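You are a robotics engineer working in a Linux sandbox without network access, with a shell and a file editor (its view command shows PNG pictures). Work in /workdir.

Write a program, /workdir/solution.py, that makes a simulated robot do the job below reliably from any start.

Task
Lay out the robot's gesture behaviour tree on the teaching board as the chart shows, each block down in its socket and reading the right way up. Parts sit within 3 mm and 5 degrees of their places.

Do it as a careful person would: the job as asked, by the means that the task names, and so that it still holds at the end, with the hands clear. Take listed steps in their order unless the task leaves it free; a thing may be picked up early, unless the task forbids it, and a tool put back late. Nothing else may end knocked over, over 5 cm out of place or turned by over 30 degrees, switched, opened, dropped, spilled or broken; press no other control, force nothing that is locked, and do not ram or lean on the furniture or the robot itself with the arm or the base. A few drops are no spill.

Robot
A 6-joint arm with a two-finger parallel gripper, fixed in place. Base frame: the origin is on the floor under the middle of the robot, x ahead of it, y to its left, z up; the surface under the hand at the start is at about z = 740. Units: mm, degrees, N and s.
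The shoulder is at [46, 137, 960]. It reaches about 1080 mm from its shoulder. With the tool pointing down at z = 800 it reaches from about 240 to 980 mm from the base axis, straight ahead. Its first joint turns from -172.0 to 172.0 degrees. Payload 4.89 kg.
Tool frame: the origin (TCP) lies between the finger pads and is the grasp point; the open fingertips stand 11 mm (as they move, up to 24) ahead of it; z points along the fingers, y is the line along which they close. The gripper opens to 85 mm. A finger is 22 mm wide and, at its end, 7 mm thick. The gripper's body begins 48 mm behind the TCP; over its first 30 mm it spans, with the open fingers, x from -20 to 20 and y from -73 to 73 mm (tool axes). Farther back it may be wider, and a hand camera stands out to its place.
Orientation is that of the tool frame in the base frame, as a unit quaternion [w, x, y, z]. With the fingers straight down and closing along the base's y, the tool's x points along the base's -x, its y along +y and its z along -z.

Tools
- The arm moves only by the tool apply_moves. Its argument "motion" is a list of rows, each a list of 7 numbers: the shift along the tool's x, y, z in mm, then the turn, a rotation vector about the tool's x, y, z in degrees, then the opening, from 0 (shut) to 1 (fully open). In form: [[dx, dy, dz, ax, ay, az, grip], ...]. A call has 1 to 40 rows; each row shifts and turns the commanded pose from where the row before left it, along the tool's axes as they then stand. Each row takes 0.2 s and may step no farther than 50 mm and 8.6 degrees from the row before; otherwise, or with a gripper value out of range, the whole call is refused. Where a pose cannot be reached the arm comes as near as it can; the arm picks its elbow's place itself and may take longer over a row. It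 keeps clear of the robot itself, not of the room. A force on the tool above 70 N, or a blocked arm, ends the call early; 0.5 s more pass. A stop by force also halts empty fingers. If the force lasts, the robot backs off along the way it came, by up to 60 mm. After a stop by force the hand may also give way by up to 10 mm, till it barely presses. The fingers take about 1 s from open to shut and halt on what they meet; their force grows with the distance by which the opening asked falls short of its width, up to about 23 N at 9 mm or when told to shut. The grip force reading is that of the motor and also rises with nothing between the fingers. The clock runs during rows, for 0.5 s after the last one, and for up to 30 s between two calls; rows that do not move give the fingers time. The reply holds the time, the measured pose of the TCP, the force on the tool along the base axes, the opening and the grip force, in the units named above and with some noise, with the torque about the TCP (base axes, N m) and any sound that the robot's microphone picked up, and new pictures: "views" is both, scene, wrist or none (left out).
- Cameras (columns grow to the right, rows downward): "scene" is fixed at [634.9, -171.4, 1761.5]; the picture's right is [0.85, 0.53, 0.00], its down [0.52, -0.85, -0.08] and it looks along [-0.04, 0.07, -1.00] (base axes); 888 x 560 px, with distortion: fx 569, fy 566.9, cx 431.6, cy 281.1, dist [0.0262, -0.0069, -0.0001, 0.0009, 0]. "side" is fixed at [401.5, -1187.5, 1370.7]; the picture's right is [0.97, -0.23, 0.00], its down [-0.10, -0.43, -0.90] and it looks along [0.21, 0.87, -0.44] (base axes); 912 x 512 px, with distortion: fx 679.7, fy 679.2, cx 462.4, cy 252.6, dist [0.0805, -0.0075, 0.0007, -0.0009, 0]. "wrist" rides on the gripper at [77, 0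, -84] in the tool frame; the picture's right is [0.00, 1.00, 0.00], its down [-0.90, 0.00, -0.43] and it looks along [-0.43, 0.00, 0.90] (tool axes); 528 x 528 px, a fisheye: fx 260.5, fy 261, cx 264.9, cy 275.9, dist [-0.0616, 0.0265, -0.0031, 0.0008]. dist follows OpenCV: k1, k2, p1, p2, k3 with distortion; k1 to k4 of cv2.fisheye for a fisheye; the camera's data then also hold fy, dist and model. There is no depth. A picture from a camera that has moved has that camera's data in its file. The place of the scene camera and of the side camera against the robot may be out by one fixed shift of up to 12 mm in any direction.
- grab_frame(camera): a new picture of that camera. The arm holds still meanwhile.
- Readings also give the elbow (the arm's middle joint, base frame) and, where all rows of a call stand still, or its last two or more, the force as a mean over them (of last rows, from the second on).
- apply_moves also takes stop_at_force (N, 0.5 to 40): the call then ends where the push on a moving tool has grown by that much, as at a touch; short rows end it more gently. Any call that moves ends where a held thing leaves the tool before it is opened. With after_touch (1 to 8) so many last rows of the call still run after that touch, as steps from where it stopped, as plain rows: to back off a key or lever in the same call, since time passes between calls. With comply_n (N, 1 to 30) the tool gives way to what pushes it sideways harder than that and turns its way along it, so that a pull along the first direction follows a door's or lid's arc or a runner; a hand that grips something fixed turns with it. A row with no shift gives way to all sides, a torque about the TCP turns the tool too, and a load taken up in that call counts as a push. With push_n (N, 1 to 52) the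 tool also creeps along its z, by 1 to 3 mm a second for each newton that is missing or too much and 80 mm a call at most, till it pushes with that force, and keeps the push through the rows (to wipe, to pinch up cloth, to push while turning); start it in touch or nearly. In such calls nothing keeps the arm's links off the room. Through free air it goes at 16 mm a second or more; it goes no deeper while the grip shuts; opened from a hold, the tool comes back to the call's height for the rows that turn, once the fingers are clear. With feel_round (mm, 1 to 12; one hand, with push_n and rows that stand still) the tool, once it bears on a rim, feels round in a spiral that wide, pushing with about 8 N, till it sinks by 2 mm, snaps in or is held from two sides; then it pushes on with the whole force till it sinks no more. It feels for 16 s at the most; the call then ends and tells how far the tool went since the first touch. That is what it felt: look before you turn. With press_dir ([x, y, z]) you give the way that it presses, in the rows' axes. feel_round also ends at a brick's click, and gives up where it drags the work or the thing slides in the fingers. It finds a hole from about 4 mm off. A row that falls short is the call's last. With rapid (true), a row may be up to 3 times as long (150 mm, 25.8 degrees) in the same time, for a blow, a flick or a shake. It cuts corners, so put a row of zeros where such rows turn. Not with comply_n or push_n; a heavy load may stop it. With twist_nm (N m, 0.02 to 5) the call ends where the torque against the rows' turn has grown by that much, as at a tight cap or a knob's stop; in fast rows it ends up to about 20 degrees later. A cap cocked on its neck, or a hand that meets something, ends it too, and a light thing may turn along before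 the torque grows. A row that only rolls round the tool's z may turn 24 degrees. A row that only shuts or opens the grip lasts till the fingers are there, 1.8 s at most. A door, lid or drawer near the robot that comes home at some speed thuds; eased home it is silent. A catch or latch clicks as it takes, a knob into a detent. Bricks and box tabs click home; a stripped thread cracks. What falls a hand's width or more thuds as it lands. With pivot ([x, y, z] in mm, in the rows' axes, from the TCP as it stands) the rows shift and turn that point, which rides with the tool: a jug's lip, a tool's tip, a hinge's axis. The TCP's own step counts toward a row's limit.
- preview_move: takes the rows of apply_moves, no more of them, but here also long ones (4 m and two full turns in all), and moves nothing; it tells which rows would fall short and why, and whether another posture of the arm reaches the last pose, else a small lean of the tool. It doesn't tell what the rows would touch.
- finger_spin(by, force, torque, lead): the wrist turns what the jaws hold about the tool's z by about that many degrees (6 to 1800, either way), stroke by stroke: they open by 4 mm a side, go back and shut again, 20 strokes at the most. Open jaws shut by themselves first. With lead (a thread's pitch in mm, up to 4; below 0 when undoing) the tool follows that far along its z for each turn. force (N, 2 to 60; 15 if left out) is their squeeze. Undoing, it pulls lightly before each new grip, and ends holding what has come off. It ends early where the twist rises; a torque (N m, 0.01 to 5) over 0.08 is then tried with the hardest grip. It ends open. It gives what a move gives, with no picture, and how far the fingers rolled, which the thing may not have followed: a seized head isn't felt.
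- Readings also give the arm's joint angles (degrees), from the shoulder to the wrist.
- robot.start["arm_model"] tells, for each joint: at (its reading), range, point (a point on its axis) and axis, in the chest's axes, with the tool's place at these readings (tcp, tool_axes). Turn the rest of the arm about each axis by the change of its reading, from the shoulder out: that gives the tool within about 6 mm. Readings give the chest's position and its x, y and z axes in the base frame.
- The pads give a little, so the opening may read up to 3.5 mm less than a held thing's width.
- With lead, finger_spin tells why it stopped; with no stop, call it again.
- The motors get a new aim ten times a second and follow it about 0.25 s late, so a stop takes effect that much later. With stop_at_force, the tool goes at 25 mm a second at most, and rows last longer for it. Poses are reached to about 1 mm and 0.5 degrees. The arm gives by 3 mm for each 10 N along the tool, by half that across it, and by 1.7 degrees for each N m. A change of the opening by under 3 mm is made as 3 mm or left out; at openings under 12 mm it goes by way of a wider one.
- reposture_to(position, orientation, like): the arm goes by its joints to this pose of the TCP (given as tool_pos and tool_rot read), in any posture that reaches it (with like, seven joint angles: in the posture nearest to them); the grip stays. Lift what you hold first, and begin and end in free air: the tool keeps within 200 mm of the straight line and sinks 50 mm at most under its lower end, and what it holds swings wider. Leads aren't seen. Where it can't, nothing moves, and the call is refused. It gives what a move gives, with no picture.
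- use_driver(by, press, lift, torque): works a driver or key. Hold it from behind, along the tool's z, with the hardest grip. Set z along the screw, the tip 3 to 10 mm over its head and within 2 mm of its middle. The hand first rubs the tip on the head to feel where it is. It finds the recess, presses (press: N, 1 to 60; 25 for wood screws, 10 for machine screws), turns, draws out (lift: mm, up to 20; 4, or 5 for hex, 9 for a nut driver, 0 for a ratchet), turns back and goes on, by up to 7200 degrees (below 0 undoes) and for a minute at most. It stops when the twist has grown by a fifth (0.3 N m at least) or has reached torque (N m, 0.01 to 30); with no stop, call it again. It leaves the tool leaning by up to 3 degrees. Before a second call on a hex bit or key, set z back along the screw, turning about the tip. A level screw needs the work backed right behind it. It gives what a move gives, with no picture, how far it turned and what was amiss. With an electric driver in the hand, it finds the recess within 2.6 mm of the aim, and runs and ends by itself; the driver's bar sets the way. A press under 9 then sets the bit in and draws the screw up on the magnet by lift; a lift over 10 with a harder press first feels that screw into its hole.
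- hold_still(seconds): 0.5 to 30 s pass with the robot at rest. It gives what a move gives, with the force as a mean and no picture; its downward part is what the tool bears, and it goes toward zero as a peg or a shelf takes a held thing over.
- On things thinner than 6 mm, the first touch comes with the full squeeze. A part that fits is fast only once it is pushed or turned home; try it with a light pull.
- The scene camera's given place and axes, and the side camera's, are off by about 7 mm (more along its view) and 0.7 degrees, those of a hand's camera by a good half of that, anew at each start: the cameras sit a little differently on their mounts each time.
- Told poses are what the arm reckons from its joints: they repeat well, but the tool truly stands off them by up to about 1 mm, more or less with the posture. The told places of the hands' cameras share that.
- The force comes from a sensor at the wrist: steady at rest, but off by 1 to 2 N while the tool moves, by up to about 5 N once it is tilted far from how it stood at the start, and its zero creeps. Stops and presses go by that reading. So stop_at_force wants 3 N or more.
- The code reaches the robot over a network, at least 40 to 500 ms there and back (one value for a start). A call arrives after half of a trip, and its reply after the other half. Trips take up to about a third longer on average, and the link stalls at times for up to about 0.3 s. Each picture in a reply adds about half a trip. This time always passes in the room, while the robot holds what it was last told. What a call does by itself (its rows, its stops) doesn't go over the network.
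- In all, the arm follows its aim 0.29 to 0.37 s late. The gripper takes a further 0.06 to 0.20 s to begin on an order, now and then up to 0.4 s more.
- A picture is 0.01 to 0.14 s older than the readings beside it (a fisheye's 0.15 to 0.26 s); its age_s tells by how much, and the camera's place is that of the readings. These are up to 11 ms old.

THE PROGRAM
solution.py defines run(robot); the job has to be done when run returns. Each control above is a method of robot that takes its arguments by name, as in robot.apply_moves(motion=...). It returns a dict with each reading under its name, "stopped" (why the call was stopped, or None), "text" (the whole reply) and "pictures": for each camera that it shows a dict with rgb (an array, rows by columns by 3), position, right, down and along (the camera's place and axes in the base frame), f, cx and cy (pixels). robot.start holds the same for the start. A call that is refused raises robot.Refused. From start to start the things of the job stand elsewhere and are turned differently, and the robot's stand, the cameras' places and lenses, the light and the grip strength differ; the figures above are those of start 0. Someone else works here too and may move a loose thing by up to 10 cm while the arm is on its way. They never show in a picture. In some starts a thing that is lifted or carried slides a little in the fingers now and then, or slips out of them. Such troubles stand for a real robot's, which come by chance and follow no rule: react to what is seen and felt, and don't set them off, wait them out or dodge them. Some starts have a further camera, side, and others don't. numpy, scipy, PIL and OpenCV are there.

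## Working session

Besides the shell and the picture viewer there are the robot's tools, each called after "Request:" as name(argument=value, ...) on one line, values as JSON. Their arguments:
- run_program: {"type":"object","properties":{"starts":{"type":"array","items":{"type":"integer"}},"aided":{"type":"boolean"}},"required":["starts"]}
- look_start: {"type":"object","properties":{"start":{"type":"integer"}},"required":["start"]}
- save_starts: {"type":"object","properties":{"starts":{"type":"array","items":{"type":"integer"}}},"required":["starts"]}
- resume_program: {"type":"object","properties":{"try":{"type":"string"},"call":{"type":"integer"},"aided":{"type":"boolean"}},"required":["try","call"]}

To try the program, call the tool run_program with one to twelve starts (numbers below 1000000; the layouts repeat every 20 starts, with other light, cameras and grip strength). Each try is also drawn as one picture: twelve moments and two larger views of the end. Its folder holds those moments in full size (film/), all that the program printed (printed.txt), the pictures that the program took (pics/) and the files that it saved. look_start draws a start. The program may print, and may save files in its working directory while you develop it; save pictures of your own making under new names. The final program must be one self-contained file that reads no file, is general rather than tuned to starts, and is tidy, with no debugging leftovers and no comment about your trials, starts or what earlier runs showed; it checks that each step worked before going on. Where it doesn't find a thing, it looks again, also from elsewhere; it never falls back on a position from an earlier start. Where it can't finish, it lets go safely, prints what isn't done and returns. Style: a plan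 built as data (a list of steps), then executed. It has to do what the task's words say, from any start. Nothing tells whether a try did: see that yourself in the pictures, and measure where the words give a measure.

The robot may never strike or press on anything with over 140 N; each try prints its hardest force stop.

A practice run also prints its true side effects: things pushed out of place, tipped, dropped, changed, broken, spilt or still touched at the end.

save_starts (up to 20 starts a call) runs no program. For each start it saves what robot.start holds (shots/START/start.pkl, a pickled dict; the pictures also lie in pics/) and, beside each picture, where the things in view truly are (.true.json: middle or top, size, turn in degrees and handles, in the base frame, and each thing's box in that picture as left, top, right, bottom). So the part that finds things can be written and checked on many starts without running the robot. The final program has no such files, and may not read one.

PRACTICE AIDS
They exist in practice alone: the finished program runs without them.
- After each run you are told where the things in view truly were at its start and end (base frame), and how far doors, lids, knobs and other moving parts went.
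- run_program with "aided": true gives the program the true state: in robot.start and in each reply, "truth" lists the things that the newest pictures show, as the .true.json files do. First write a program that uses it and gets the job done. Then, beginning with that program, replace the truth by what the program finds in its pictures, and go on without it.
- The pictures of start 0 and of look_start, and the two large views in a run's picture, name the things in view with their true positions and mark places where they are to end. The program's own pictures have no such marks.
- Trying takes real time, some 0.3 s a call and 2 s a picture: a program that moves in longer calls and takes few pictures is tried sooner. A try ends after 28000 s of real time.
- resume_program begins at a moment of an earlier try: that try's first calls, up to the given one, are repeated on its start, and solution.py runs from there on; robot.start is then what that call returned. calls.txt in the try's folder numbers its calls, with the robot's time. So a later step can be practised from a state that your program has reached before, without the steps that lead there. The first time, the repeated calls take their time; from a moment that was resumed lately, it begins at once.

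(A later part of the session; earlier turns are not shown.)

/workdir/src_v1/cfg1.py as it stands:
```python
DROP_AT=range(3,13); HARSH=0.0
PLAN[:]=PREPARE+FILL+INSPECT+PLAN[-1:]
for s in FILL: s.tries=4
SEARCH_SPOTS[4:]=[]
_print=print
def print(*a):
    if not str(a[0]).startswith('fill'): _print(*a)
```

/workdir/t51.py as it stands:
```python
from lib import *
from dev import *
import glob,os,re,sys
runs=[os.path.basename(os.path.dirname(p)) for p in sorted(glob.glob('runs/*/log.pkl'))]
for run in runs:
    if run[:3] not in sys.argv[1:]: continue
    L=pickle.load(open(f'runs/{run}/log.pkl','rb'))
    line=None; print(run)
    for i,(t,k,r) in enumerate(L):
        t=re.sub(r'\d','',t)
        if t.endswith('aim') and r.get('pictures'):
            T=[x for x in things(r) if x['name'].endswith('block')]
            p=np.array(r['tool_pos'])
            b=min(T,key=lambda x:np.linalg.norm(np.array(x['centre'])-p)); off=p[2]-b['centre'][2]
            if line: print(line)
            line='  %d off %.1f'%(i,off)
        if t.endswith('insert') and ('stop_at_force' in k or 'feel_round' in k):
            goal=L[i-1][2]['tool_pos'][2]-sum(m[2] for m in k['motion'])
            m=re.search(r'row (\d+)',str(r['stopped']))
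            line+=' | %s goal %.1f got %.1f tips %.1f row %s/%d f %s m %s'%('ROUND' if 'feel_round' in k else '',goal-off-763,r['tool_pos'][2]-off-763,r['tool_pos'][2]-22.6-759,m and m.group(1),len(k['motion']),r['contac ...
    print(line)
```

```bash
cd /workdir; python t51.py 029 | sed 's/ f \[[^]]*\]//g' | cut -c1-230; grep -h "| grip" runs/029*/txt.txt | awk -F'[][]' '{print $2, "|", $4}' | awk '$3<-1.2 || $3>1.2'
```

```text
029_start103
  22 off 20.2 |  goal -1.0 got 0.0 tips 1.6 row 6/6 m 1.12
  35 off 20.2 |  goal -1.5 got 0.0 tips 1.6 row 6/6 m 2.43
  48 off 20.9 |  goal -0.4 got 2.5 tips 4.8 row 6/6 m 0.96 |  goal -0.9 got 0.1 tips 2.4 row None/4 m 2.06
  62 off 20.5 |  goal -1.1 got -0.1 tips 1.8 row 6/6 m 2.05
  75 off 20.7 |  goal -1.9 got 1.9 tips 4.0 row 5/6 m None |  goal -1.5 got -0.4 tips 1.7 row None/4 m 1.21
  89 off 20.2 |  goal -1.3 got 2.3 tips 3.9 row 5/6 m None |  goal -1.3 got 0.0 tips 1.6 row None/4 m 1.84
  114 off 21.4 |  goal -1.9 got 1.7 tips 4.5 row 5/6 m None |  goal -1.8 got -0.2 tips 2.6 row None/4 m 2.82
  128 off 20.8 |  goal -1.6 got 0.1 tips 2.3 row 6/6 m 2.34
  141 off 20.4 |  goal -1.4 got 0.0 tips 1.8 row 6/6 m 4.3
  154 off 20.3 |  goal -0.2 got 0.3 tips 2.0 row None/6 m 1.8
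  167 off 20.8 |  goal -1.3 got -0.1 tips 2.1 row 6/6 m 2.02
  180 off 20.0 |  goal -0.8 got 3.0 tips 4.4 row 5/6 m None |  goal -1.2 got 0.3 tips 1.7 row 4/4 m 3.55
  194 off 20.7 |  goal -1.7 got 0.1 tips 2.2 row 6/6 m 2.24
029_start110
  24 off 20.3 |  goal -1.0 got -0.2 tips 1.5 row None/6 m 2.45
  37 off 22.8 |  goal -0.6 got 2.1 tips 6.3 row 5/6 m None |  goal -0.8 got 0.6 tips 4.8 row None/3 m 2.05
  51 off 20.5 |  goal -1.0 got 3.5 tips 5.4 row 5/6 m None |  goal -1.1 got -0.1 tips 1.8 row None/4 m 1.9
  65 off 20.6 |  goal -0.7 got 0.8 tips 2.8 row 6/6 m 1.48
  78 off 20.7 |  goal -1.0 got -0.1 tips 2.0 row None/6 m 0.93
  91 off 21.4 |  goal -0.9 got -0.5 tips 2.3 row 6/6 m 1.28
  104 off 20.2 |  goal -2.3 got 0.0 tips 1.6 row 6/6 m 4.23
  117 off 20.8 |  goal -1.1 got -0.4 tips 1.8 row None/6 m 1.53
  130 off 19.8 |  goal -1.1 got 3.3 tips 4.5 row 5/6 m None |  goal -1.4 got 0.1 tips 1.3 row None/4 m 1.76
  144 off 21.3 |  goal -1.7 got 0.0 tips 2.7 row None/6 m 2.17
  157 off 20.6 |  goal -2.0 got 0.3 tips 2.3 row 6/6 m 2.76
  170 off 19.7 |  goal -0.2 got 0.5 tips 1.6 row 6/6 m 1.32
  183 off 21.3 |  goal -1.5 got 2.3 tips 5.0 row 5/6 m None |  goal -1.7 got -0.4 tips 2.3 row None/4 m 2.97
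029_start118
  22 off 19.4 |  goal -0.5 got 3.1 tips 3.9 row 5/6 m None |  goal -0.3 got 0.6 tips 1.4 row None/4 m 0.9
  36 off 20.1 |  goal -1.1 got 2.4 tips 3.9 row 5/6 m None |  goal -1.3 got -0.3 tips 1.2 row None/4 m 2.72
  50 off 19.8 |  goal -0.7 got -0.2 tips 1.0 row 6/6 m 3.2
  63 off 20.1 |  goal -1.0 got -0.1 tips 1.4 row None/6 m 0.37
  76 off 19.5 |  goal 0.1 got 0.5 tips 1.4 row None/6 m 1.68
  89 off 21.9 |  goal -1.9 got 2.3 tips 5.6 row 5/6 m None |  goal -1.8 got -0.4 tips 2.9 row 4/4 m 3.73
  103 off 23.2 |  goal -1.7 got 0.0 tips 4.6 row 6/6 m 3.51
  116 off 20.9 |  goal -2.3 got 0.0 tips 2.3 row 6/6 m 5.7 |  goal -2.0 got 0.0 tips 2.3 row None/3 m 5.68
  130 off 19.9 |  goal -1.4 got 0.4 tips 1.7 row 6/6 m 4.4
  143 off 20.3 |  goal -0.3 got 0.3 tips 2.0 row None/6 m 1.77
  156 off 21.4 |  goal -2.4 got -0.2 tips 2.6 row 6/6 m 5.02 |  goal -2.3 got -0.2 tips 2.6 row None/3 m 4.73 |  goal -2.3 got -0.3 tips 2.5 row None/3 m 9.04
  171 off 19.2 |  goal 0.3 got 0.6 tips 1.2 row None/6 m 0.53
  184 off 20.6 |  goal -1.7 got 0.0 tips 2.0 row 6/6 m 4.6
029_start133002
  22 off 19.3 |  goal -1.3 got 2.9 tips 3.6 row 5/6 m None |  goal -0.8 got 0.0 tips 0.7 row 4/4 m 2.96
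  36 off 18.4 |  goal -0.3 got 0.1 tips -0.1 row None/6 m 0.52
  49 off 19.8 |  goal -0.4 got 2.1 tips 3.3 row 5/6 m None |  goal -1.0 got 0.4 tips 1.6 row None/4 m 2.0
  63 off 18.4 |  goal 0.4 got 0.5 tips 0.3 row None/6 m 0.77
  76 off 20.3 |  goal -1.7 got 0.4 tips 2.1 row 6/6 m 5.06
  89 off 19.9 |  goal -0.5 got 2.6 tips 3.9 row 5/6 m None |  goal -1.1 got 0.0 tips 1.3 row None/4 m 2.48
  103 off 20.8 |  goal -1.7 got -0.5 tips 1.7 row 6/6 m 1.06
  116 off 19.3 |  goal -1.1 got 0.0 tips 0.7 row None/6 m 0.45
  129 off 20.4 |  goal -1.3 got -0.5 tips 1.3 row 6/6 m 1.95
  142 off 18.7 |  goal -1.6 got 0.1 tips 0.2 row 5/6 m None
  155 off 20.1 |  goal -1.4 got 0.5 tips 2.0 row 6/6 m 3.35
  168 off 19.5 |  goal -1.1 got -0.6 tips 0.3 row 6/6 m 0.46
  181 off 20.2 |  goal -1.6 got 2.8 tips 4.4 row 5/6 m None |  goal -1.7 got 0.4 tips 2.0 row None/4 m 4.25 |  goal -1.7 got 0.3 tips 1.9 row None/3 m 9.24
029_start20
  23 off 19.1 |  goal -0.1 got 0.4 tips 0.9 row None/6 m 0.52
  36 off 20.9 |  goal -1.6 got 2.5 tips 4.8 row 5/6 m None |  goal -1.8 got -0.2 tips 2.1 row 4/4 m 3.85
  50 off 19.2 |  goal -0.5 got -0.1 tips 0.5 row 6/6 m 1.02
  63 off 19.7 |  goal -0.8 got 0.4 tips 1.5 row 6/6 m 2.19
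  76 off 19.6 |  goal -1.7 got 2.9 tips 3.9 row 4/6 m None |  goal -1.3 got 0.4 tips 1.4 row None/4 m 3.13
  90 off 18.9 |  goal 0.5 got 0.9 tips 1.2 row None/6 m 0.84
  103 off 19.2 |  goal -0.8 got 0.2 tips 0.8 row 6/6 m 2.18
  116 off 19.5 |  goal -2.0 got -0.2 tips 0.7 row 5/6 m None
  129 off 19.7 |  goal -1.0 got 0.1 tips 1.2 row None/7 m 3.32
  142 off 19.9 |  goal -1.0 got 2.1 tips 3.4 row 5/6 m None |  goal -0.7 got 0.2 tips 1.5 row None/3 m 1.49
  156 off 18.8 |  goal -0.7 got -0.1 tips 0.1 row None/6 m 1.0
  169 off 20.5 |  goal -1.8 got -0.2 tips 1.7 row 6/6 m 5.62
  182 off 18.8 |  goal -0.4 got 0.1 tips 0.3 row None/6 m 1.84
029_start22
  23 off 21.0 |  goal -1.6 got 3.1 tips 5.5 row 4/6 m None |  goal -1.9 got 0.0 tips 2.4 row 4/4 m 4.23
  37 off 20.2 |  goal -1.4 got 0.3 tips 1.9 row 6/6 m 5.99 |  goal -1.8 got 0.2 tips 1.8 row None/3 m 5.31 |  goal -1.8 got 0.1 tips 1.7 row None/3 m 10.63
  52 off 20.3 |  goal -1.5 got 0.4 tips 2.1 row 6/6 m 5.18 |  goal -1.7 got 0.3 tips 2.0 row None/3 m 5.45 |  goal -1.7 got 0.3 tips 2.0 row None/3 m 9.78
  67 off 20.8 |  goal 0.1 got -0.2 tips 2.0 row None/6 m 1.5
  80 off 21.1 |  goal -1.7 got 0.3 tips 2.8 row 5/6 m None
  93 off 19.2 |  goal -1.2 got 0.5 tips 1.1 row 6/6 m 3.47
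  106 off 21.0 |  goal -1.9 got 3.0 tips 5.4 row 4/6 m None |  goal -1.9 got -0.3 tips 2.1 row None/4 m 5.66
  120 off 20.0 |  goal -0.3 got 0.1 tips 1.5 row None/6 m 0.41
  133 off 21.0 |  goal -0.2 got 0.1 tips 2.5 row 6/6 m 1.46
  146 off 20.5 |  goal -1.2 got -0.2 tips 1.7 row 6/6 m 2.21
  159 off 20.1 |  goal -0.9 got 0.6 tips 2.1 row 6/6 m 3.54
  172 off 19.7 |  goal -0.9 got 0.4 tips 1.5 row 6/6 m 5.08
  185 off 21.4 |  goal -1.6 got -0.1 tips 2.7 row 6/6 m 2.18
 0.   -0.23 -3.48 | -0.74 -0.   -0.  
 0.   -0.02 -1.37 |  0.04 -0.    0.  
-0.    0.18 -2.47 | -0.11  0.    0.  
-0.    0.04 -1.53 | -0.17 -0.   -0.  
```

```bash
cd /workdir; ./mk.sh "src/inject.py src/cfg1.py"; tail -8 solution.py
```

```text
    note('DROP',[(carry(inverse(job.board),t['centre']).round(),t['tilt'],t['yaw']) for t in T])
    raise Trouble('dropped on purpose')
HOOKS['pre_aim']=drop
DROP_AT=range(13); HARSH=0.4
PLAN[:]=PREPARE+FILL+INSPECT+FILL+PLAN[-1:]
_print=print
def print(*a):
    if not str(a[0]).startswith('fill'): _print(*a)
```

Request:
run_program(starts=[36,37,38,39], aided=true)

```text
start 36: the program ran to its end; ended at 1998 s after 653 calls; force stops 0; side effects: none; picture: runs/030_start36/film.png
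truly, at the start (base frame, mm): teaching board middle [647.0, -158.0, 749.0], turned -91.0 degrees; sequence block middle [563.0, 100.0, 753.0], turned -89.0 degrees; run condition block middle [618.0, 100.0, 753.0], turned -88.0 degrees; lights block middle [673.0, 100.0, 753.0], turned -87.0 degrees; selector block middle [559.0, -492.0, 753.0], turned -85.0 degrees; sequence block middle [673.0, 172.0, 753.0], turned -95.0 degrees; sequence block middle [728.0, 100.0, 753.0], turned -90.0 degrees; nose-up condition block middle [614.0, -491.0, 753.0], turned -87.0 degrees; clockwise block middle [669.0, -489.0, 753.0], turned -92.0 degrees; anticlockwise block middle [612.0, -419.0, 753.0], turned -87.0 degrees; side condition block middle [558.0, -420.0, 753.0], turned -90.0 degrees; repeat block middle [618.0, 172.0, 753.0], turned -94.0 degrees; clockwise block middle [728.0, 172.0, 753.0], turned -85.0 degrees; forward block middle [667.0, -417.0, 753.0], turned -92.0 degrees; red jack plug middle [532.0, -581.0, 746.0], turned -90.0 degrees; block tray middle [640.0, -454.0, 746.0], turned -89.0 degrees
truly, at the end (base frame, mm): teaching board middle [647.0, -158.0, 749.0], turned -91.0 degrees; sequence block middle [738.0, -119.0, 763.0], turned -91.0 degrees; run condition block middle [695.0, -19.0, 763.0], turned -91.0 degrees; lights block middle [693.0, -89.0, 763.0], turned -91.0 degrees; selector block middle [692.0, -179.0, 763.0], turned -91.0 degrees; sequence block middle [646.0, -248.0, 763.0], turned -91.0 degrees; sequence block middle [649.0, -78.0, 763.0], turned -91.0 degrees; nose-up condition block middle [604.0, -12.0, 763.0], turned -91.0 degrees; clockwise block middle [604.0, -77.0, 763.0], turned -91.0 degrees; anticlockwise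 block middle [602.0, -142.0, 763.0], turned -91.0 degrees; side condition block middle [601.0, -212.0, 763.0], turned -91.0 degrees; repeat block middle [599.0, -277.0, 763.0], turned -91.0 degrees; clockwise block middle [555.0, -236.0, 763.0], turned -91.0 degrees; forward block middle [554.0, -301.0, 763.0], turned -91.0 degrees; tree chart middle [892.0, -124.0, 873.0], turned -90.0 degrees; stop block middle [718.0, -415.0, 753.0], turned -92.0 degrees
All blocks are in their sockets.
TRUTH ok cpu 254

start 37: the program ran to its end; ended at 2558 s after 905 calls; force stops 0; side effects: none; picture: runs/030_start37/film.png
truly, at the start (base frame, mm): teaching board middle [544.0, -121.0, 749.0], turned -93.0 degrees; sequence block middle [513.0, 150.0, 753.0], turned -89.0 degrees; run condition block middle [568.0, 150.0, 753.0], turned -88.0 degrees; lights block middle [623.0, 150.0, 753.0], turned -87.0 degrees; selector block middle [513.0, -442.0, 753.0], turned -87.0 degrees; sequence block middle [623.0, 222.0, 753.0], turned -95.0 degrees; sequence block middle [678.0, 150.0, 753.0], turned -90.0 degrees; nose-up condition block middle [568.0, -442.0, 753.0], turned -89.0 degrees; clockwise block middle [623.0, -442.0, 753.0], turned -94.0 degrees; anticlockwise block middle [568.0, -370.0, 753.0], turned -89.0 degrees; side condition block middle [513.0, -370.0, 753.0], turned -92.0 degrees; repeat block middle [568.0, 222.0, 753.0], turned -94.0 degrees; clockwise block middle [678.0, 222.0, 753.0], turned -86.0 degrees; forward block middle [623.0, -370.0, 753.0], turned -93.0 degrees; node tray middle [595.0, 186.0, 746.0], turned -90.0 degrees; white jack plug middle [482.0, 311.0, 746.0], turned -90.0 degrees
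truly, at the end (base frame, mm): teaching board middle [544.0, -121.0, 749.0], turned -93.0 degrees; sequence block middle [636.0, -86.0, 763.0], turned -92.0 degrees; run condition block middle [595.0, 17.0, 763.0], turned -93.0 degrees; lights block middle [592.0, -54.0, 763.0], turned -93.0 degrees; selector block middle [588.0, -143.0, 763.0], turned -93.0 degrees; sequence block middle [540.0, -211.0, 763.0], turned -93.0 degrees; sequence block middle [548.0, -41.0, 763.0], turned -92.0 degrees; nose-up condition block middle [506.0, 26.0, 763.0], turned -93.0 degrees; clockwise block middle [503.0, -40.0, 763.0], turned -93.0 degrees; anticlockwise block middle [499.0, -104.0, 763.0], turned -93.0 degrees; side condition block middle [496.0, -174.0, 763.0], turned -93.0 degrees; repeat block middle [493.0, -239.0, 763.0], turned -93.0 degrees; clockwise block middle [450.0, -197.0, 763.0], turned -93.0 degrees; forward block middle [447.0, -261.0, 763.0], turned -93.0 degrees; block tray middle [592.0, -406.0, 746.0], turned -90.0 degrees; stop block middle [675.0, -369.0, 753.0], turned -94.0 degrees
Not done: sockets [9] lack their blocks.
TRUTH ok cpu 460

start 38: the program ran to its end; ended at 2688 s after 933 calls; force stops 0; side effects: none; picture: runs/030_start38/film.png
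truly, at the start (base frame, mm): teaching board middle [580.0, -267.0, 749.0], turned -89.0 degrees; sequence block middle [513.0, 0.0, 753.0], turned -89.0 degrees; run condition block middle [568.0, 0.0, 753.0], turned -88.0 degrees; lights block middle [623.0, 0.0, 753.0], turned -87.0 degrees; selector block middle [513.0, -592.0, 753.0], turned -87.0 degrees; sequence block middle [623.0, 72.0, 753.0], turned -95.0 degrees; sequence block middle [678.0, 0.0, 753.0], turned -90.0 degrees; nose-up condition block middle [568.0, -592.0, 753.0], turned -89.0 degrees; clockwise block middle [623.0, -592.0, 753.0], turned -93.0 degrees; anticlockwise block middle [568.0, -520.0, 753.0], turned -89.0 degrees; side condition block middle [513.0, -520.0, 753.0], turned -92.0 degrees; repeat block middle [568.0, 72.0, 753.0], turned -94.0 degrees; clockwise block middle [678.0, 72.0, 753.0], turned -85.0 degrees; forward block middle [623.0, -520.0, 753.0], turned -93.0 degrees; block tray middle [595.0, -556.0, 746.0], turned -90.0 degrees; red jack plug middle [482.0, -681.0, 746.0], turned -90.0 degrees
truly, at the end (base frame, mm): teaching board middle [580.0, -268.0, 749.0], turned -89.0 degrees; sequence block middle [579.0, -188.0, 763.0], turned -89.0 degrees; run condition block middle [623.0, -127.0, 763.0], turned -89.0 degrees; lights block middle [624.0, -197.0, 763.0], turned -89.0 degrees; selector block middle [625.0, -287.0, 763.0], turned -89.0 degrees; sequence block middle [581.0, -358.0, 763.0], turned -89.0 degrees; sequence block middle [670.0, -226.0, 763.0], turned -89.0 degrees; nose-up condition block middle [533.0, -124.0, 763.0], turned -89.0 degrees; clockwise block middle [534.0, -188.0, 763.0], turned -89.0 degrees; anticlockwise block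 middle [535.0, -253.0, 763.0], turned -89.0 degrees; side condition block middle [536.0, -323.0, 763.0], turned -89.0 degrees; repeat block middle [536.0, -388.0, 763.0], turned -89.0 degrees; clockwise block middle [491.0, -348.0, 763.0], turned -89.0 degrees; forward block middle [492.0, -413.0, 763.0], turned -89.0 degrees; block tray middle [595.0, -557.0, 746.0], turned -90.0 degrees; stop block middle [678.0, -522.0, 753.0], turned -94.0 degrees
setting the block down: the arm did not reach its goal
Not done: sockets [5] lack their blocks.
TRUTH ok cpu 335

start 39: the program ran to its end; ended at 4005 s after 1232 calls; force stops 0; side effects: none; picture: runs/030_start39/film.png
truly, at the start (base frame, mm): teaching board middle [601.0, -113.0, 749.0], turned -88.0 degrees; sequence block middle [563.0, 156.0, 753.0], turned -93.0 degrees; run condition block middle [618.0, 153.0, 753.0], turned -92.0 degrees; lights block middle [672.0, 150.0, 753.0], turned -90.0 degrees; selector block middle [563.0, -442.0, 753.0], turned -87.0 degrees; sequence block middle [677.0, 222.0, 753.0], turned -99.0 degrees; sequence block middle [727.0, 146.0, 753.0], turned -93.0 degrees; nose-up condition block middle [618.0, -442.0, 753.0], turned -89.0 degrees; clockwise block middle [673.0, -442.0, 753.0], turned -94.0 degrees; anticlockwise block middle [618.0, -370.0, 753.0], turned -89.0 degrees; side condition block middle [563.0, -370.0, 753.0], turned -92.0 degrees; repeat block middle [622.0, 225.0, 753.0], turned -97.0 degrees; clockwise block middle [732.0, 218.0, 753.0], turned -89.0 degrees; forward block middle [673.0, -370.0, 753.0], turned -93.0 degrees; white jack plug middle [532.0, 311.0, 746.0], turned -90.0 degrees; yellow jack plug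 middle [532.0, 341.0, 746.0], turned -90.0 degrees
truly, at the end (base frame, mm): teaching board middle [607.0, -99.0, 749.0], turned -89.0 degrees; sequence block middle [605.0, -19.0, 763.0], turned -89.0 degrees; run condition block middle [649.0, 42.0, 763.0], turned -89.0 degrees; lights block middle [651.0, -28.0, 763.0], turned -89.0 degrees; selector block middle [652.0, -118.0, 763.0], turned -89.0 degrees; sequence block middle [647.0, -27.0, 781.0], turned -91.0 degrees; sequence block middle [696.0, -57.0, 763.0], turned -89.0 degrees; nose-up condition block middle [559.0, 45.0, 763.0], turned -89.0 degrees; clockwise block middle [518.0, -181.0, 763.0], turned -89.0 degrees; anticlockwise block middle [561.0, -85.0, 763.0], turned -89.0 degrees; side condition block middle [563.0, -154.0, 763.0], turned -89.0 degrees; repeat block middle [618.0, 28.0, 763.0], turned -89.0 degrees; clockwise block middle [560.0, -20.0, 763.0], turned -89.0 degrees; forward block middle [520.0, -246.0, 763.0], turned -89.0 degrees; node tray middle [647.0, 187.0, 746.0], turned -93.0 degrees; block tray middle [645.0, -406.0, 746.0], turned -90.0 degrees
Not done: sockets [3, 6, 11] lack their blocks.
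TRUTH [(5, ([696.0, -57.0, 763.0], 0, -89.0)), (10, ([618.0, 28.0, 763.0], 0, -89.0))] cpu 835
```

```bash
cd /workdir; for s in 37 38; do echo == $s; grep -v "| board\|| grip\|| down" runs/030_start$s/txt.txt | grep -n "DROP\|TROUBLE\|shape" | grep -v "fill[0-9]* | TROUBLE" | cut -c1-210 | head -90; done
```

```text
== 37
4:28 fill0/insert0/aim0 | DROP [(array([-145.,   -5.,    8.]), 90, 167.0)]
5:28 fill0/insert0/aim0 | TROUBLE dropped on purpose
6:28 fill0/insert0 | TROUBLE dropped on purpose
8:34 fill0/search/study | shape [-145.   -6.] z 24.27 up [-0.06  1.   -0.  ] ('sequence block', array([-0.8,  0.5, -2.9]), 90)
9:46 fill0/search/study | shape [   9. -224.] z 11.19 up [0.06 0.05 1.  ] ('sequence block', array([-0.4,  0. ,  1. ]), 0)
13:70 fill1/insert1/aim1 | DROP [(array([-150.,  -16.,    8.]), 90, -94.0)]
14:70 fill1/insert1/aim1 | TROUBLE dropped on purpose
15:70 fill1/insert1 | TROUBLE dropped on purpose
17:81 fill1/search/study | shape [-151.  -16.] z 26.1 up [ 0.08  1.   -0.02] ('run condition block', array([-0.9,  0.7, -1.1]), 90)
18:93 fill1/search/study | shape [  10. -224.] z 11.28 up [ 0.06 -0.07 -1.  ] ('run condition block', array([-0.2,  0.1,  1.1]), 0)
22:115 fill2/insert2/aim2 | DROP [(array([-199.,   31.,   -9.]), 180, 164.0)]
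23:115 fill2/insert2/aim2 | TROUBLE dropped on purpose
24:115 fill2/insert2 | TROUBLE dropped on purpose
26:121 fill2/search/study | noshape [-97.  88.]
27:126 fill2/search/study | shape [-195.   30.] z 16.72 up [-0.12 -0.48  0.87] ('lights block', array([-1.2, -3.4,  6.5]), 180)
28:138 fill2/search/study | shape [   4. -218.] z 11.97 up [ 0.1  -0.09 -0.99] ('lights block', array([-0.6,  0.4,  1.8]), 180)
29:141 fill2/turn_over/pick | TROUBLE the fingers shut to 0 mm, not 40
30:141 fill2/turn_over | TROUBLE the fingers shut to 0 mm, not 40
32:147 fill2/search/study | shape [  51. -172.] z 11.05 up [-0.   -0.12 -0.99] ('lights block', array([-1.4,  0.3,  0.8]), 180)
33:159 fill2/search/study | shape [   5. -221.] z 14.65 up [ 0.08 -1.    0.02] ('lights block', array([-1.3,  1.2,  1.4]), 90)
34:171 fill2/search/study | shape [  12. -227.] z 11.97 up [ 0.06  0.11 -0.99] ('lights block', array([-0.7,  0.7,  1.8]), 0)
40:207 fill3/insert3/aim3 | DROP [(array([281.,  67.,  -5.]), 180, 140.0)]
41:207 fill3/insert3/aim3 | TROUBLE dropped on purpose
42:207 fill3/insert3 | TROUBLE dropped on purpose
44:218 fill3/search/study | shape [281.  67.] z 14.31 up [-0.02  0.1   0.99] ('selector block', array([0. , 0.1, 0.1]), 180)
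45:230 fill3/search/study | shape [ -13. -202.] z 10.27 up [ 0.02 -0.06 -1.  ] ('selector block', array([-0.9,  0.9,  0.1]), 180)
46:242 fill3/search/study | shape [   7. -221.] z 13.66 up [ 0.07 -1.    0.02] ('selector block', array([-0.8,  0.7,  0.5]), 90)
47:254 fill3/search/study | shape [  10. -224.] z 12.07 up [ 0.06 -0.12  0.99] ('selector block', array([0.2, 0.3, 1.9]), 0)
51:278 fill4/insert4/aim4 | DROP [(array([-98., -12.,  10.]), 0, -96.0)]
52:278 fill4/insert4/aim4 | TROUBLE dropped on purpose
53:278 fill4/insert4 | TROUBLE dropped on purpose
55:284 fill4/search/study | shape [-99. -13.] z 27.66 up [-0.09  0.04  1.  ] ('sequence block', array([-0.6,  0.3, -1.5]), 0)
59:306 fill5/insert5/aim5 | DROP [(array([-127.,  -16.,    5.]), 180, -96.0)]
60:306 fill5/insert5/aim5 | TROUBLE dropped on purpose
61:306 fill5/insert5 | TROUBLE dropped on purpose
63:317 fill5/search/study | shape [-127.  -17.] z 21.84 up [0.05 0.08 1.  ] ('sequence block', array([-0.5,  0.1, -2.4]), 180)
64:329 fill5/search/study | shape [  27. -240.] z 10.73 up [ 0.07 -0.03 -1.  ] ('sequence block', array([-0. ,  0.9,  0.5]), 180)
65:341 fill5/search/study | shape [   4. -219.] z 13.58 up [-0.06  1.    0.04] ('sequence block', array([0. , 1.3, 0.4]), 90)
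66:353 fill5/search/study | shape [  11. -225.] z 11.16 up [0.07 0.07 1.  ] ('sequence block', array([-0.2,  0.5,  1. ]), 0)
72:389 fill6/insert6/aim6 | DROP [(array([-59., -84.,   8.]), 90, -101.0)]
73:389 fill6/insert6/aim6 | TROUBLE dropped on purpose
74:389 fill6/insert6 | TROUBLE dropped on purpose
76:400 fill6/search/study | shape [-59. -84.] z 25.2 up [-0.11 -0.99 -0.  ] ('nose-up condition block', array([ 0.1, -0.1, -2. ]), 90)
77:412 fill6/search/study | shape [   6. -223.] z 11.09 up [-0.07  0.05 -1.  ] ('nose-up condition block', array([-0.9,  0.6,  0.9]), 0)
81:436 fill7/insert7/aim7 | DROP [(array([-81., -76.,   8.]), 8, 133.0)]
82:436 fill7/insert7/aim7 | TROUBLE dropped on purpose
83:436 fill7/insert7 | TROUBLE dropped on purpose
85:442 fill7/search/study | shape [-81. -77.] z 26.02 up [-0.1  -0.07  0.99] ('clockwise block', array([-1. ,  0.8, -1.2]), 8)
91:479 fill8/insert8/aim8 | DROP [(array([259.,  48.,  -2.]), 90, -126.0)]
92:479 fill8/insert8/aim8 | TROUBLE dropped on purpose
93:479 fill8/insert8 | TROUBLE dropped on purpose
95:490 fill8/search/study | shape [259.  48.] z 15.66 up [ 0.02  1.   -0.  ] ('anticlockwise block', array([ 0.1,  0. , -1.6]), 90)
96:502 fill8/search/study | shape [   9. -223.] z 11.51 up [-0.08 -0.07  0.99] ('anticlockwise block', array([0.1, 0.3, 1.3]), 180)
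97:514 fill8/search/study | shape [   8. -222.] z 13.82 up [ 0.07 -1.    0.04] ('anticlockwise block', array([-0.7,  1. ,  0.6]), 90)
98:526 fill8/search/study | shape [  11. -227.] z 11.17 up [0.06 0.05 1.  ] ('anticlockwise block', array([-1.8,  0.7,  1. ]), 0)
102:548 fill9/insert9/aim9 | DROP [(array([155., -32.,   8.]), 10, -96.0)]
103:548 fill9/insert9/aim9 | TROUBLE dropped on purpose
104:548 fill9/insert9 | TROUBLE dropped on purpose
109:578 fill10/insert10/aim10 | DROP [(array([1., 2., 8.]), 90, -75.0)]
110:578 fill10/insert10/aim10 | TROUBLE dropped on purpose
111:578 fill10/insert10 | TROUBLE dropped on purpose
113:589 fill10/search/study | shape [1. 2.] z 25.45 up [-0.04  1.   -0.03] ('repeat block', array([-0.1,  0. , -1.8]), 90)
114:601 fill10/search/study | shape [  10. -225.] z 11.85 up [ 0.06 -0.13  0.99] ('repeat block', array([-0.3,  0.9,  1.6]), 180)
115:613 fill10/search/study | shape [   8. -223.] z 15.28 up [ 0.07  1.   -0.05] ('repeat block', array([-1.4,  0.1,  2.1]), 90)
116:625 fill10/search/study | shape [  11. -226.] z 12.27 up [0.06 0.09 0.99] ('repeat block', array([-0.8, -0.2,  2.1]), 0)
120:647 fill11/insert11/aim11 | DROP []
121:647 fill11/insert11/aim11 | TROUBLE dropped on purpose
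122:647 fill11/insert11 | TROUBLE dropped on purpose
124:655 fill11/examine | TROUBLE the two pictures of the block do not agree
126:660 fill11/search/study | shape [-13. -42.] z 41.17 up [-0.12  0.01  0.99] ('clockwise block', array([-0.2,  1. , -1. ]), 0)
127:662 fill11/examine | TROUBLE the two pictures of the block do not agree
129:667 fill11/search/study | shape [-14. -43.] z 41.03 up [-0.12  0.01 -0.99] ('clockwise block', array([-0.6,  1.1, -1.2]), 0)
130:669 fill11/examine | TROUBLE the two pictures of the block do not agree
132:674 fill11/search/study | shape [-14. -42.] z 41.76 up [-0.17  0.01  0.99] ('clockwise block', array([-0.2,  1.1, -0.5]), 0)
133:676 fill11/examine | TROUBLE the two pictures of the block do not agree
135:681 fill11/search/study | shape [-13. -42.] z 40.71 up [-0.15 -0.01 -0.99] ('clockwise block', array([-0. ,  0.9, -1.5]), 0)
136:683 fill11/examine | TROUBLE the two pictures of the block do not agree
138:688 fill11/search/study | shape [-13. -42.] z 41.16 up [-0.11 -0.17 -0.98] ('clockwise block', array([ 0.2,  0.9, -1.1]), 0)
139:690 fill11/examine | TROUBLE the two pictures of the block do not agree
141:695 fill11/search/study | shape [-13. -41.] z 41.38 up [ 0.12 -0.22  0.97] ('clockwise block', array([ 0.8,  0.9, -0.8]), 0)
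142:697 fill11/examine | TROUBLE the two pictures of the block do not agree
145:709 fill12/insert12/aim12 | DROP [(array([192., -61.,  -6.]), 90, 1.0)]
146:709 fill12/insert12/aim12 | TROUBLE dropped on purpose
147:709 fill12/insert12 | TROUBLE dropped on purpose
149:715 fill12/search/study | shape [191. -62.] z 12.29 up [ 0.07 -0.05 -1.  ] ('forward block', array([-0.9,  0.6, -0.9]), 90)
150:727 fill12/search/study | shape [   4. -218.] z 13.99 up [-0.06  0.99 -0.11] ('forward block', array([0.2, 1. , 0.8]), 90)
151:739 fill12/search/study | shape [  11. -226.] z 12.0 up [ 0.06  0.15 -0.99] ('forward block', array([-0.5,  1. ,  1.8]), 180)
152:751 fill12/search/study | shape [   7. -221.] z 14.48 up [ 0.1  -0.99  0.03] ('forward block', array([-0.9,  0.1,  1.3]), 90)
153:763 fill12/search/study | shape [  11. -226.] z 12.26 up [ 0.05  0.11 -0.99] ('forward block', array([-0.5,  1.3,  2.1]), 0)
158:795 fill8/examine | TROUBLE the block is no longer where it was
== 38
4:25 fill0/insert0/aim0 | DROP [(array([-250.,  101.,    6.]), 90, 89.0)]
5:25 fill0/insert0/aim0 | TROUBLE dropped on purpose
6:25 fill0/insert0 | TROUBLE dropped on purpose
8:36 fill0/search/study | shape [-251.  102.] z 23.08 up [-1.   -0.   -0.07] ('sequence block', array([ 0.2,  1.3, -1.4]), 90)
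9:48 fill0/search/study | shape [  13. -229.] z 10.81 up [-0.06 -0.05 -1.  ] ('sequence block', array([-0.5,  0.6,  1.3]), 180)
10:60 fill0/search/study | shape [   6. -222.] z 13.59 up [-0.06  1.    0.04] ('sequence block', array([-0.7,  0.4,  1.1]), 90)
11:72 fill0/search/study | shape [  10. -226.] z 10.92 up [-0.07  0.03 -1.  ] ('sequence block', array([0.8, 0.9, 1.4]), 0)
17:108 fill1/insert1/aim1 | DROP [(array([-148.,  -11.,    5.]), 0, -98.0)]
18:108 fill1/insert1/aim1 | TROUBLE dropped on purpose
19:108 fill1/insert1 | TROUBLE dropped on purpose
24:136 fill2/insert2/aim2 | DROP [(array([-196.,   41.,   -1.]), 157, 59.0)]
25:136 fill2/insert2/aim2 | TROUBLE dropped on purpose
26:136 fill2/insert2 | TROUBLE dropped on purpose
28:142 fill2/search/study | noshape [-137.   48.]
29:147 fill2/search/study | noshape [-145.  116.]
30:151 fill2/search/study | shape [-197.   39.] z 16.23 up [0.35 0.05 0.93] ('lights block', array([-1.3,  1. , -1.3]), 157)
31:163 fill2/search/study | shape [   7. -222.] z 10.28 up [-0.03  0.06  1.  ] ('lights block', array([-0.1,  0.2,  0.8]), 180)
32:175 fill2/search/study | shape [   7. -223.] z 13.36 up [-0.05  1.    0.01] ('lights block', array([-0.2,  0.9,  0.9]), 90)
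33:187 fill2/search/study | shape [  10. -226.] z 11.99 up [ 0.12 -0.06 -0.99] ('lights block', array([0.2, 0.3, 2.5]), 0)
39:223 fill3/insert3/aim3 | DROP [(array([ 331., -102.,   -0.]), 163, 0.0)]
40:223 fill3/insert3/aim3 | TROUBLE dropped on purpose
41:223 fill3/insert3 | TROUBLE dropped on purpose
43:234 fill3/search/study | shape [ 330. -102.] z 16.36 up [-0.32  0.08  0.95] ('selector block', array([ 0.8,  1.5, -2.1]), 163)
44:246 fill3/search/study | shape [   1. -217.] z 11.32 up [-0.1   0.03  0.99] ('selector block', array([-0. ,  1.3,  1.8]), 180)
45:258 fill3/search/study | shape [   8. -223.] z 13.46 up [0.07 1.   0.02] ('selector block', array([-0.5,  0.2,  1. ]), 90)
46:270 fill3/search/study | shape [  11. -225.] z 10.41 up [ 0.02 -0.04 -1.  ] ('selector block', array([0.3, 0.4, 0.9]), 0)
52:306 fill4/insert4/aim4 | DROP [(array([-198.,  -55.,   -9.]), 0, -159.0)]
53:306 fill4/insert4/aim4 | TROUBLE dropped on purpose
54:306 fill4/insert4 | TROUBLE dropped on purpose
56:312 fill4/search/study | shape [-200.  -55.] z 11.44 up [ 0.09 -0.06  0.99] ('sequence block', array([0.2, 1.4, 1.9]), 0)
62:348 fill5/insert5/aim5 | DROP [(array([-75.,  -0.,  23.]), 0, -67.0)]
63:348 fill5/insert5/aim5 | TROUBLE dropped on purpose
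64:348 fill5/insert5 | TROUBLE dropped on purpose
66:354 fill5/search/study | noshape [-86. -17.]
67:356 fill5/examine | TROUBLE the two pictures of the block do not agree
69:361 fill5/search/study | noshape [-64.  15.]
70:363 fill5/examine | TROUBLE the two pictures of the block do not agree
72:368 fill5/search/study | noshape [-64.  15.]
73:370 fill5/examine | TROUBLE the two pictures of the block do not agree
75:375 fill5/search/study | noshape [-64.  15.]
76:377 fill5/examine | TROUBLE the two pictures of the block do not agree
78:382 fill5/search/study | noshape [-66.  15.]
79:384 fill5/examine | TROUBLE the two pictures of the block do not agree
81:389 fill5/search/study | noshape [-66.  16.]
82:391 fill5/examine | TROUBLE the two pictures of the block do not agree
84:396 fill5/search/study | noshape [-64.  15.]
85:398 fill5/examine | TROUBLE the two pictures of the block do not agree
88:408 fill6/insert6/aim6 | DROP [(array([-78., -39.,   8.]), 16, -94.0)]
89:408 fill6/insert6/aim6 | TROUBLE dropped on purpose
90:408 fill6/insert6 | TROUBLE dropped on purpose
97:448 fill7/insert7/aim7 | DROP [(array([162.,   3.,   5.]), 0, -93.0)]
98:448 fill7/insert7/aim7 | TROUBLE dropped on purpose
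99:448 fill7/insert7 | TROUBLE dropped on purpose
104:479 fill8/insert8/aim8 | DROP [(array([-32., -43.,  10.]), 0, -128.0)]
105:479 fill8/insert8/aim8 | TROUBLE dropped on purpose
106:479 fill8/insert8 | TROUBLE dropped on purpose
108:485 fill8/search/study | shape [-33. -44.] z 27.96 up [-0.18 -0.07 -0.98] ('anticlockwise block', array([-0.8,  1.3, -0.5]), 0)
114:520 fill9/insert9/aim9 | DROP [(array([201., -69.,   2.]), 22, -89.0)]
115:520 fill9/insert9/aim9 | TROUBLE dropped on purpose
116:520 fill9/insert9 | TROUBLE dropped on purpose
123:560 fill10/insert10/aim10 | DROP [(array([-139.,   -5.,    8.]), 90, -113.0)]
124:560 fill10/insert10/aim10 | TROUBLE dropped on purpose
125:560 fill10/insert10 | TROUBLE dropped on purpose
127:571 fill10/search/study | shape [-141.   -5.] z 26.41 up [-0.03  1.    0.  ] ('repeat block', array([ 0.4,  1.2, -0.1]), 90)
128:583 fill10/search/study | shape [  10. -225.] z 11.28 up [-0.1  -0.01  1.  ] ('repeat block', array([-0. ,  1.4,  1.8]), 180)
129:595 fill10/search/study | shape [   6. -221.] z 13.17 up [ 0.06 -1.   -0.  ] ('repeat block', array([0.1, 0.6, 0.7]), 90)
130:607 fill10/search/study | shape [  11. -226.] z 10.79 up [-0.04  0.05 -1.  ] ('repeat block', array([-0.2, -0.1,  1.3]), 0)
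134:631 fill11/insert11/aim11 | DROP [(array([ 35., -85.,   8.]), 90, -65.0)]
135:631 fill11/insert11/aim11 | TROUBLE dropped on purpose
136:631 fill11/insert11 | TROUBLE dropped on purpose
138:642 fill11/search/study | shape [ 35. -84.] z 26.07 up [-0.06 -1.    0.  ] ('clockwise block', array([ 0.7,  0.8, -0.4]), 90)
139:654 fill11/search/study | shape [  11. -226.] z 11.19 up [0.08 0.05 1.  ] ('clockwise block', array([-0.1, -0.2,  1.7]), 0)
143:676 fill12/insert12/aim12 | DROP [(array([232.,  12.,  -5.]), 0, -95.0)]
144:676 fill12/insert12/aim12 | TROUBLE dropped on purpose
145:676 fill12/insert12 | TROUBLE dropped on purpose
147:682 fill12/search/study | noshape [184. -24.]
151:723 fill4/insert4 | TROUBLE the block does not go down into the socket
154:753 fill4/insert4 | TROUBLE the block does not go down into the socket
157:783 fill4/insert4 | TROUBLE the block does not go down into the socket
160:813 fill4/insert4 | TROUBLE the block does not go down into the socket
163:843 fill4/insert4 | TROUBLE the block does not go down into the socket
166:857 fill4/insert4 | TROUBLE the arm did not reach its goal
168:863 fill4/examine | TROUBLE the block is no longer where it was
171:909 fill4/insert4 | TROUBLE the block does not go down into the socket
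173:919 fill5/search/study | shape [-79.   1.] z 22.28 up [ 0.11 -0.05 -0.99] ('sequence block', array([ 0.9,  0.9, -1.2]), 0)
```

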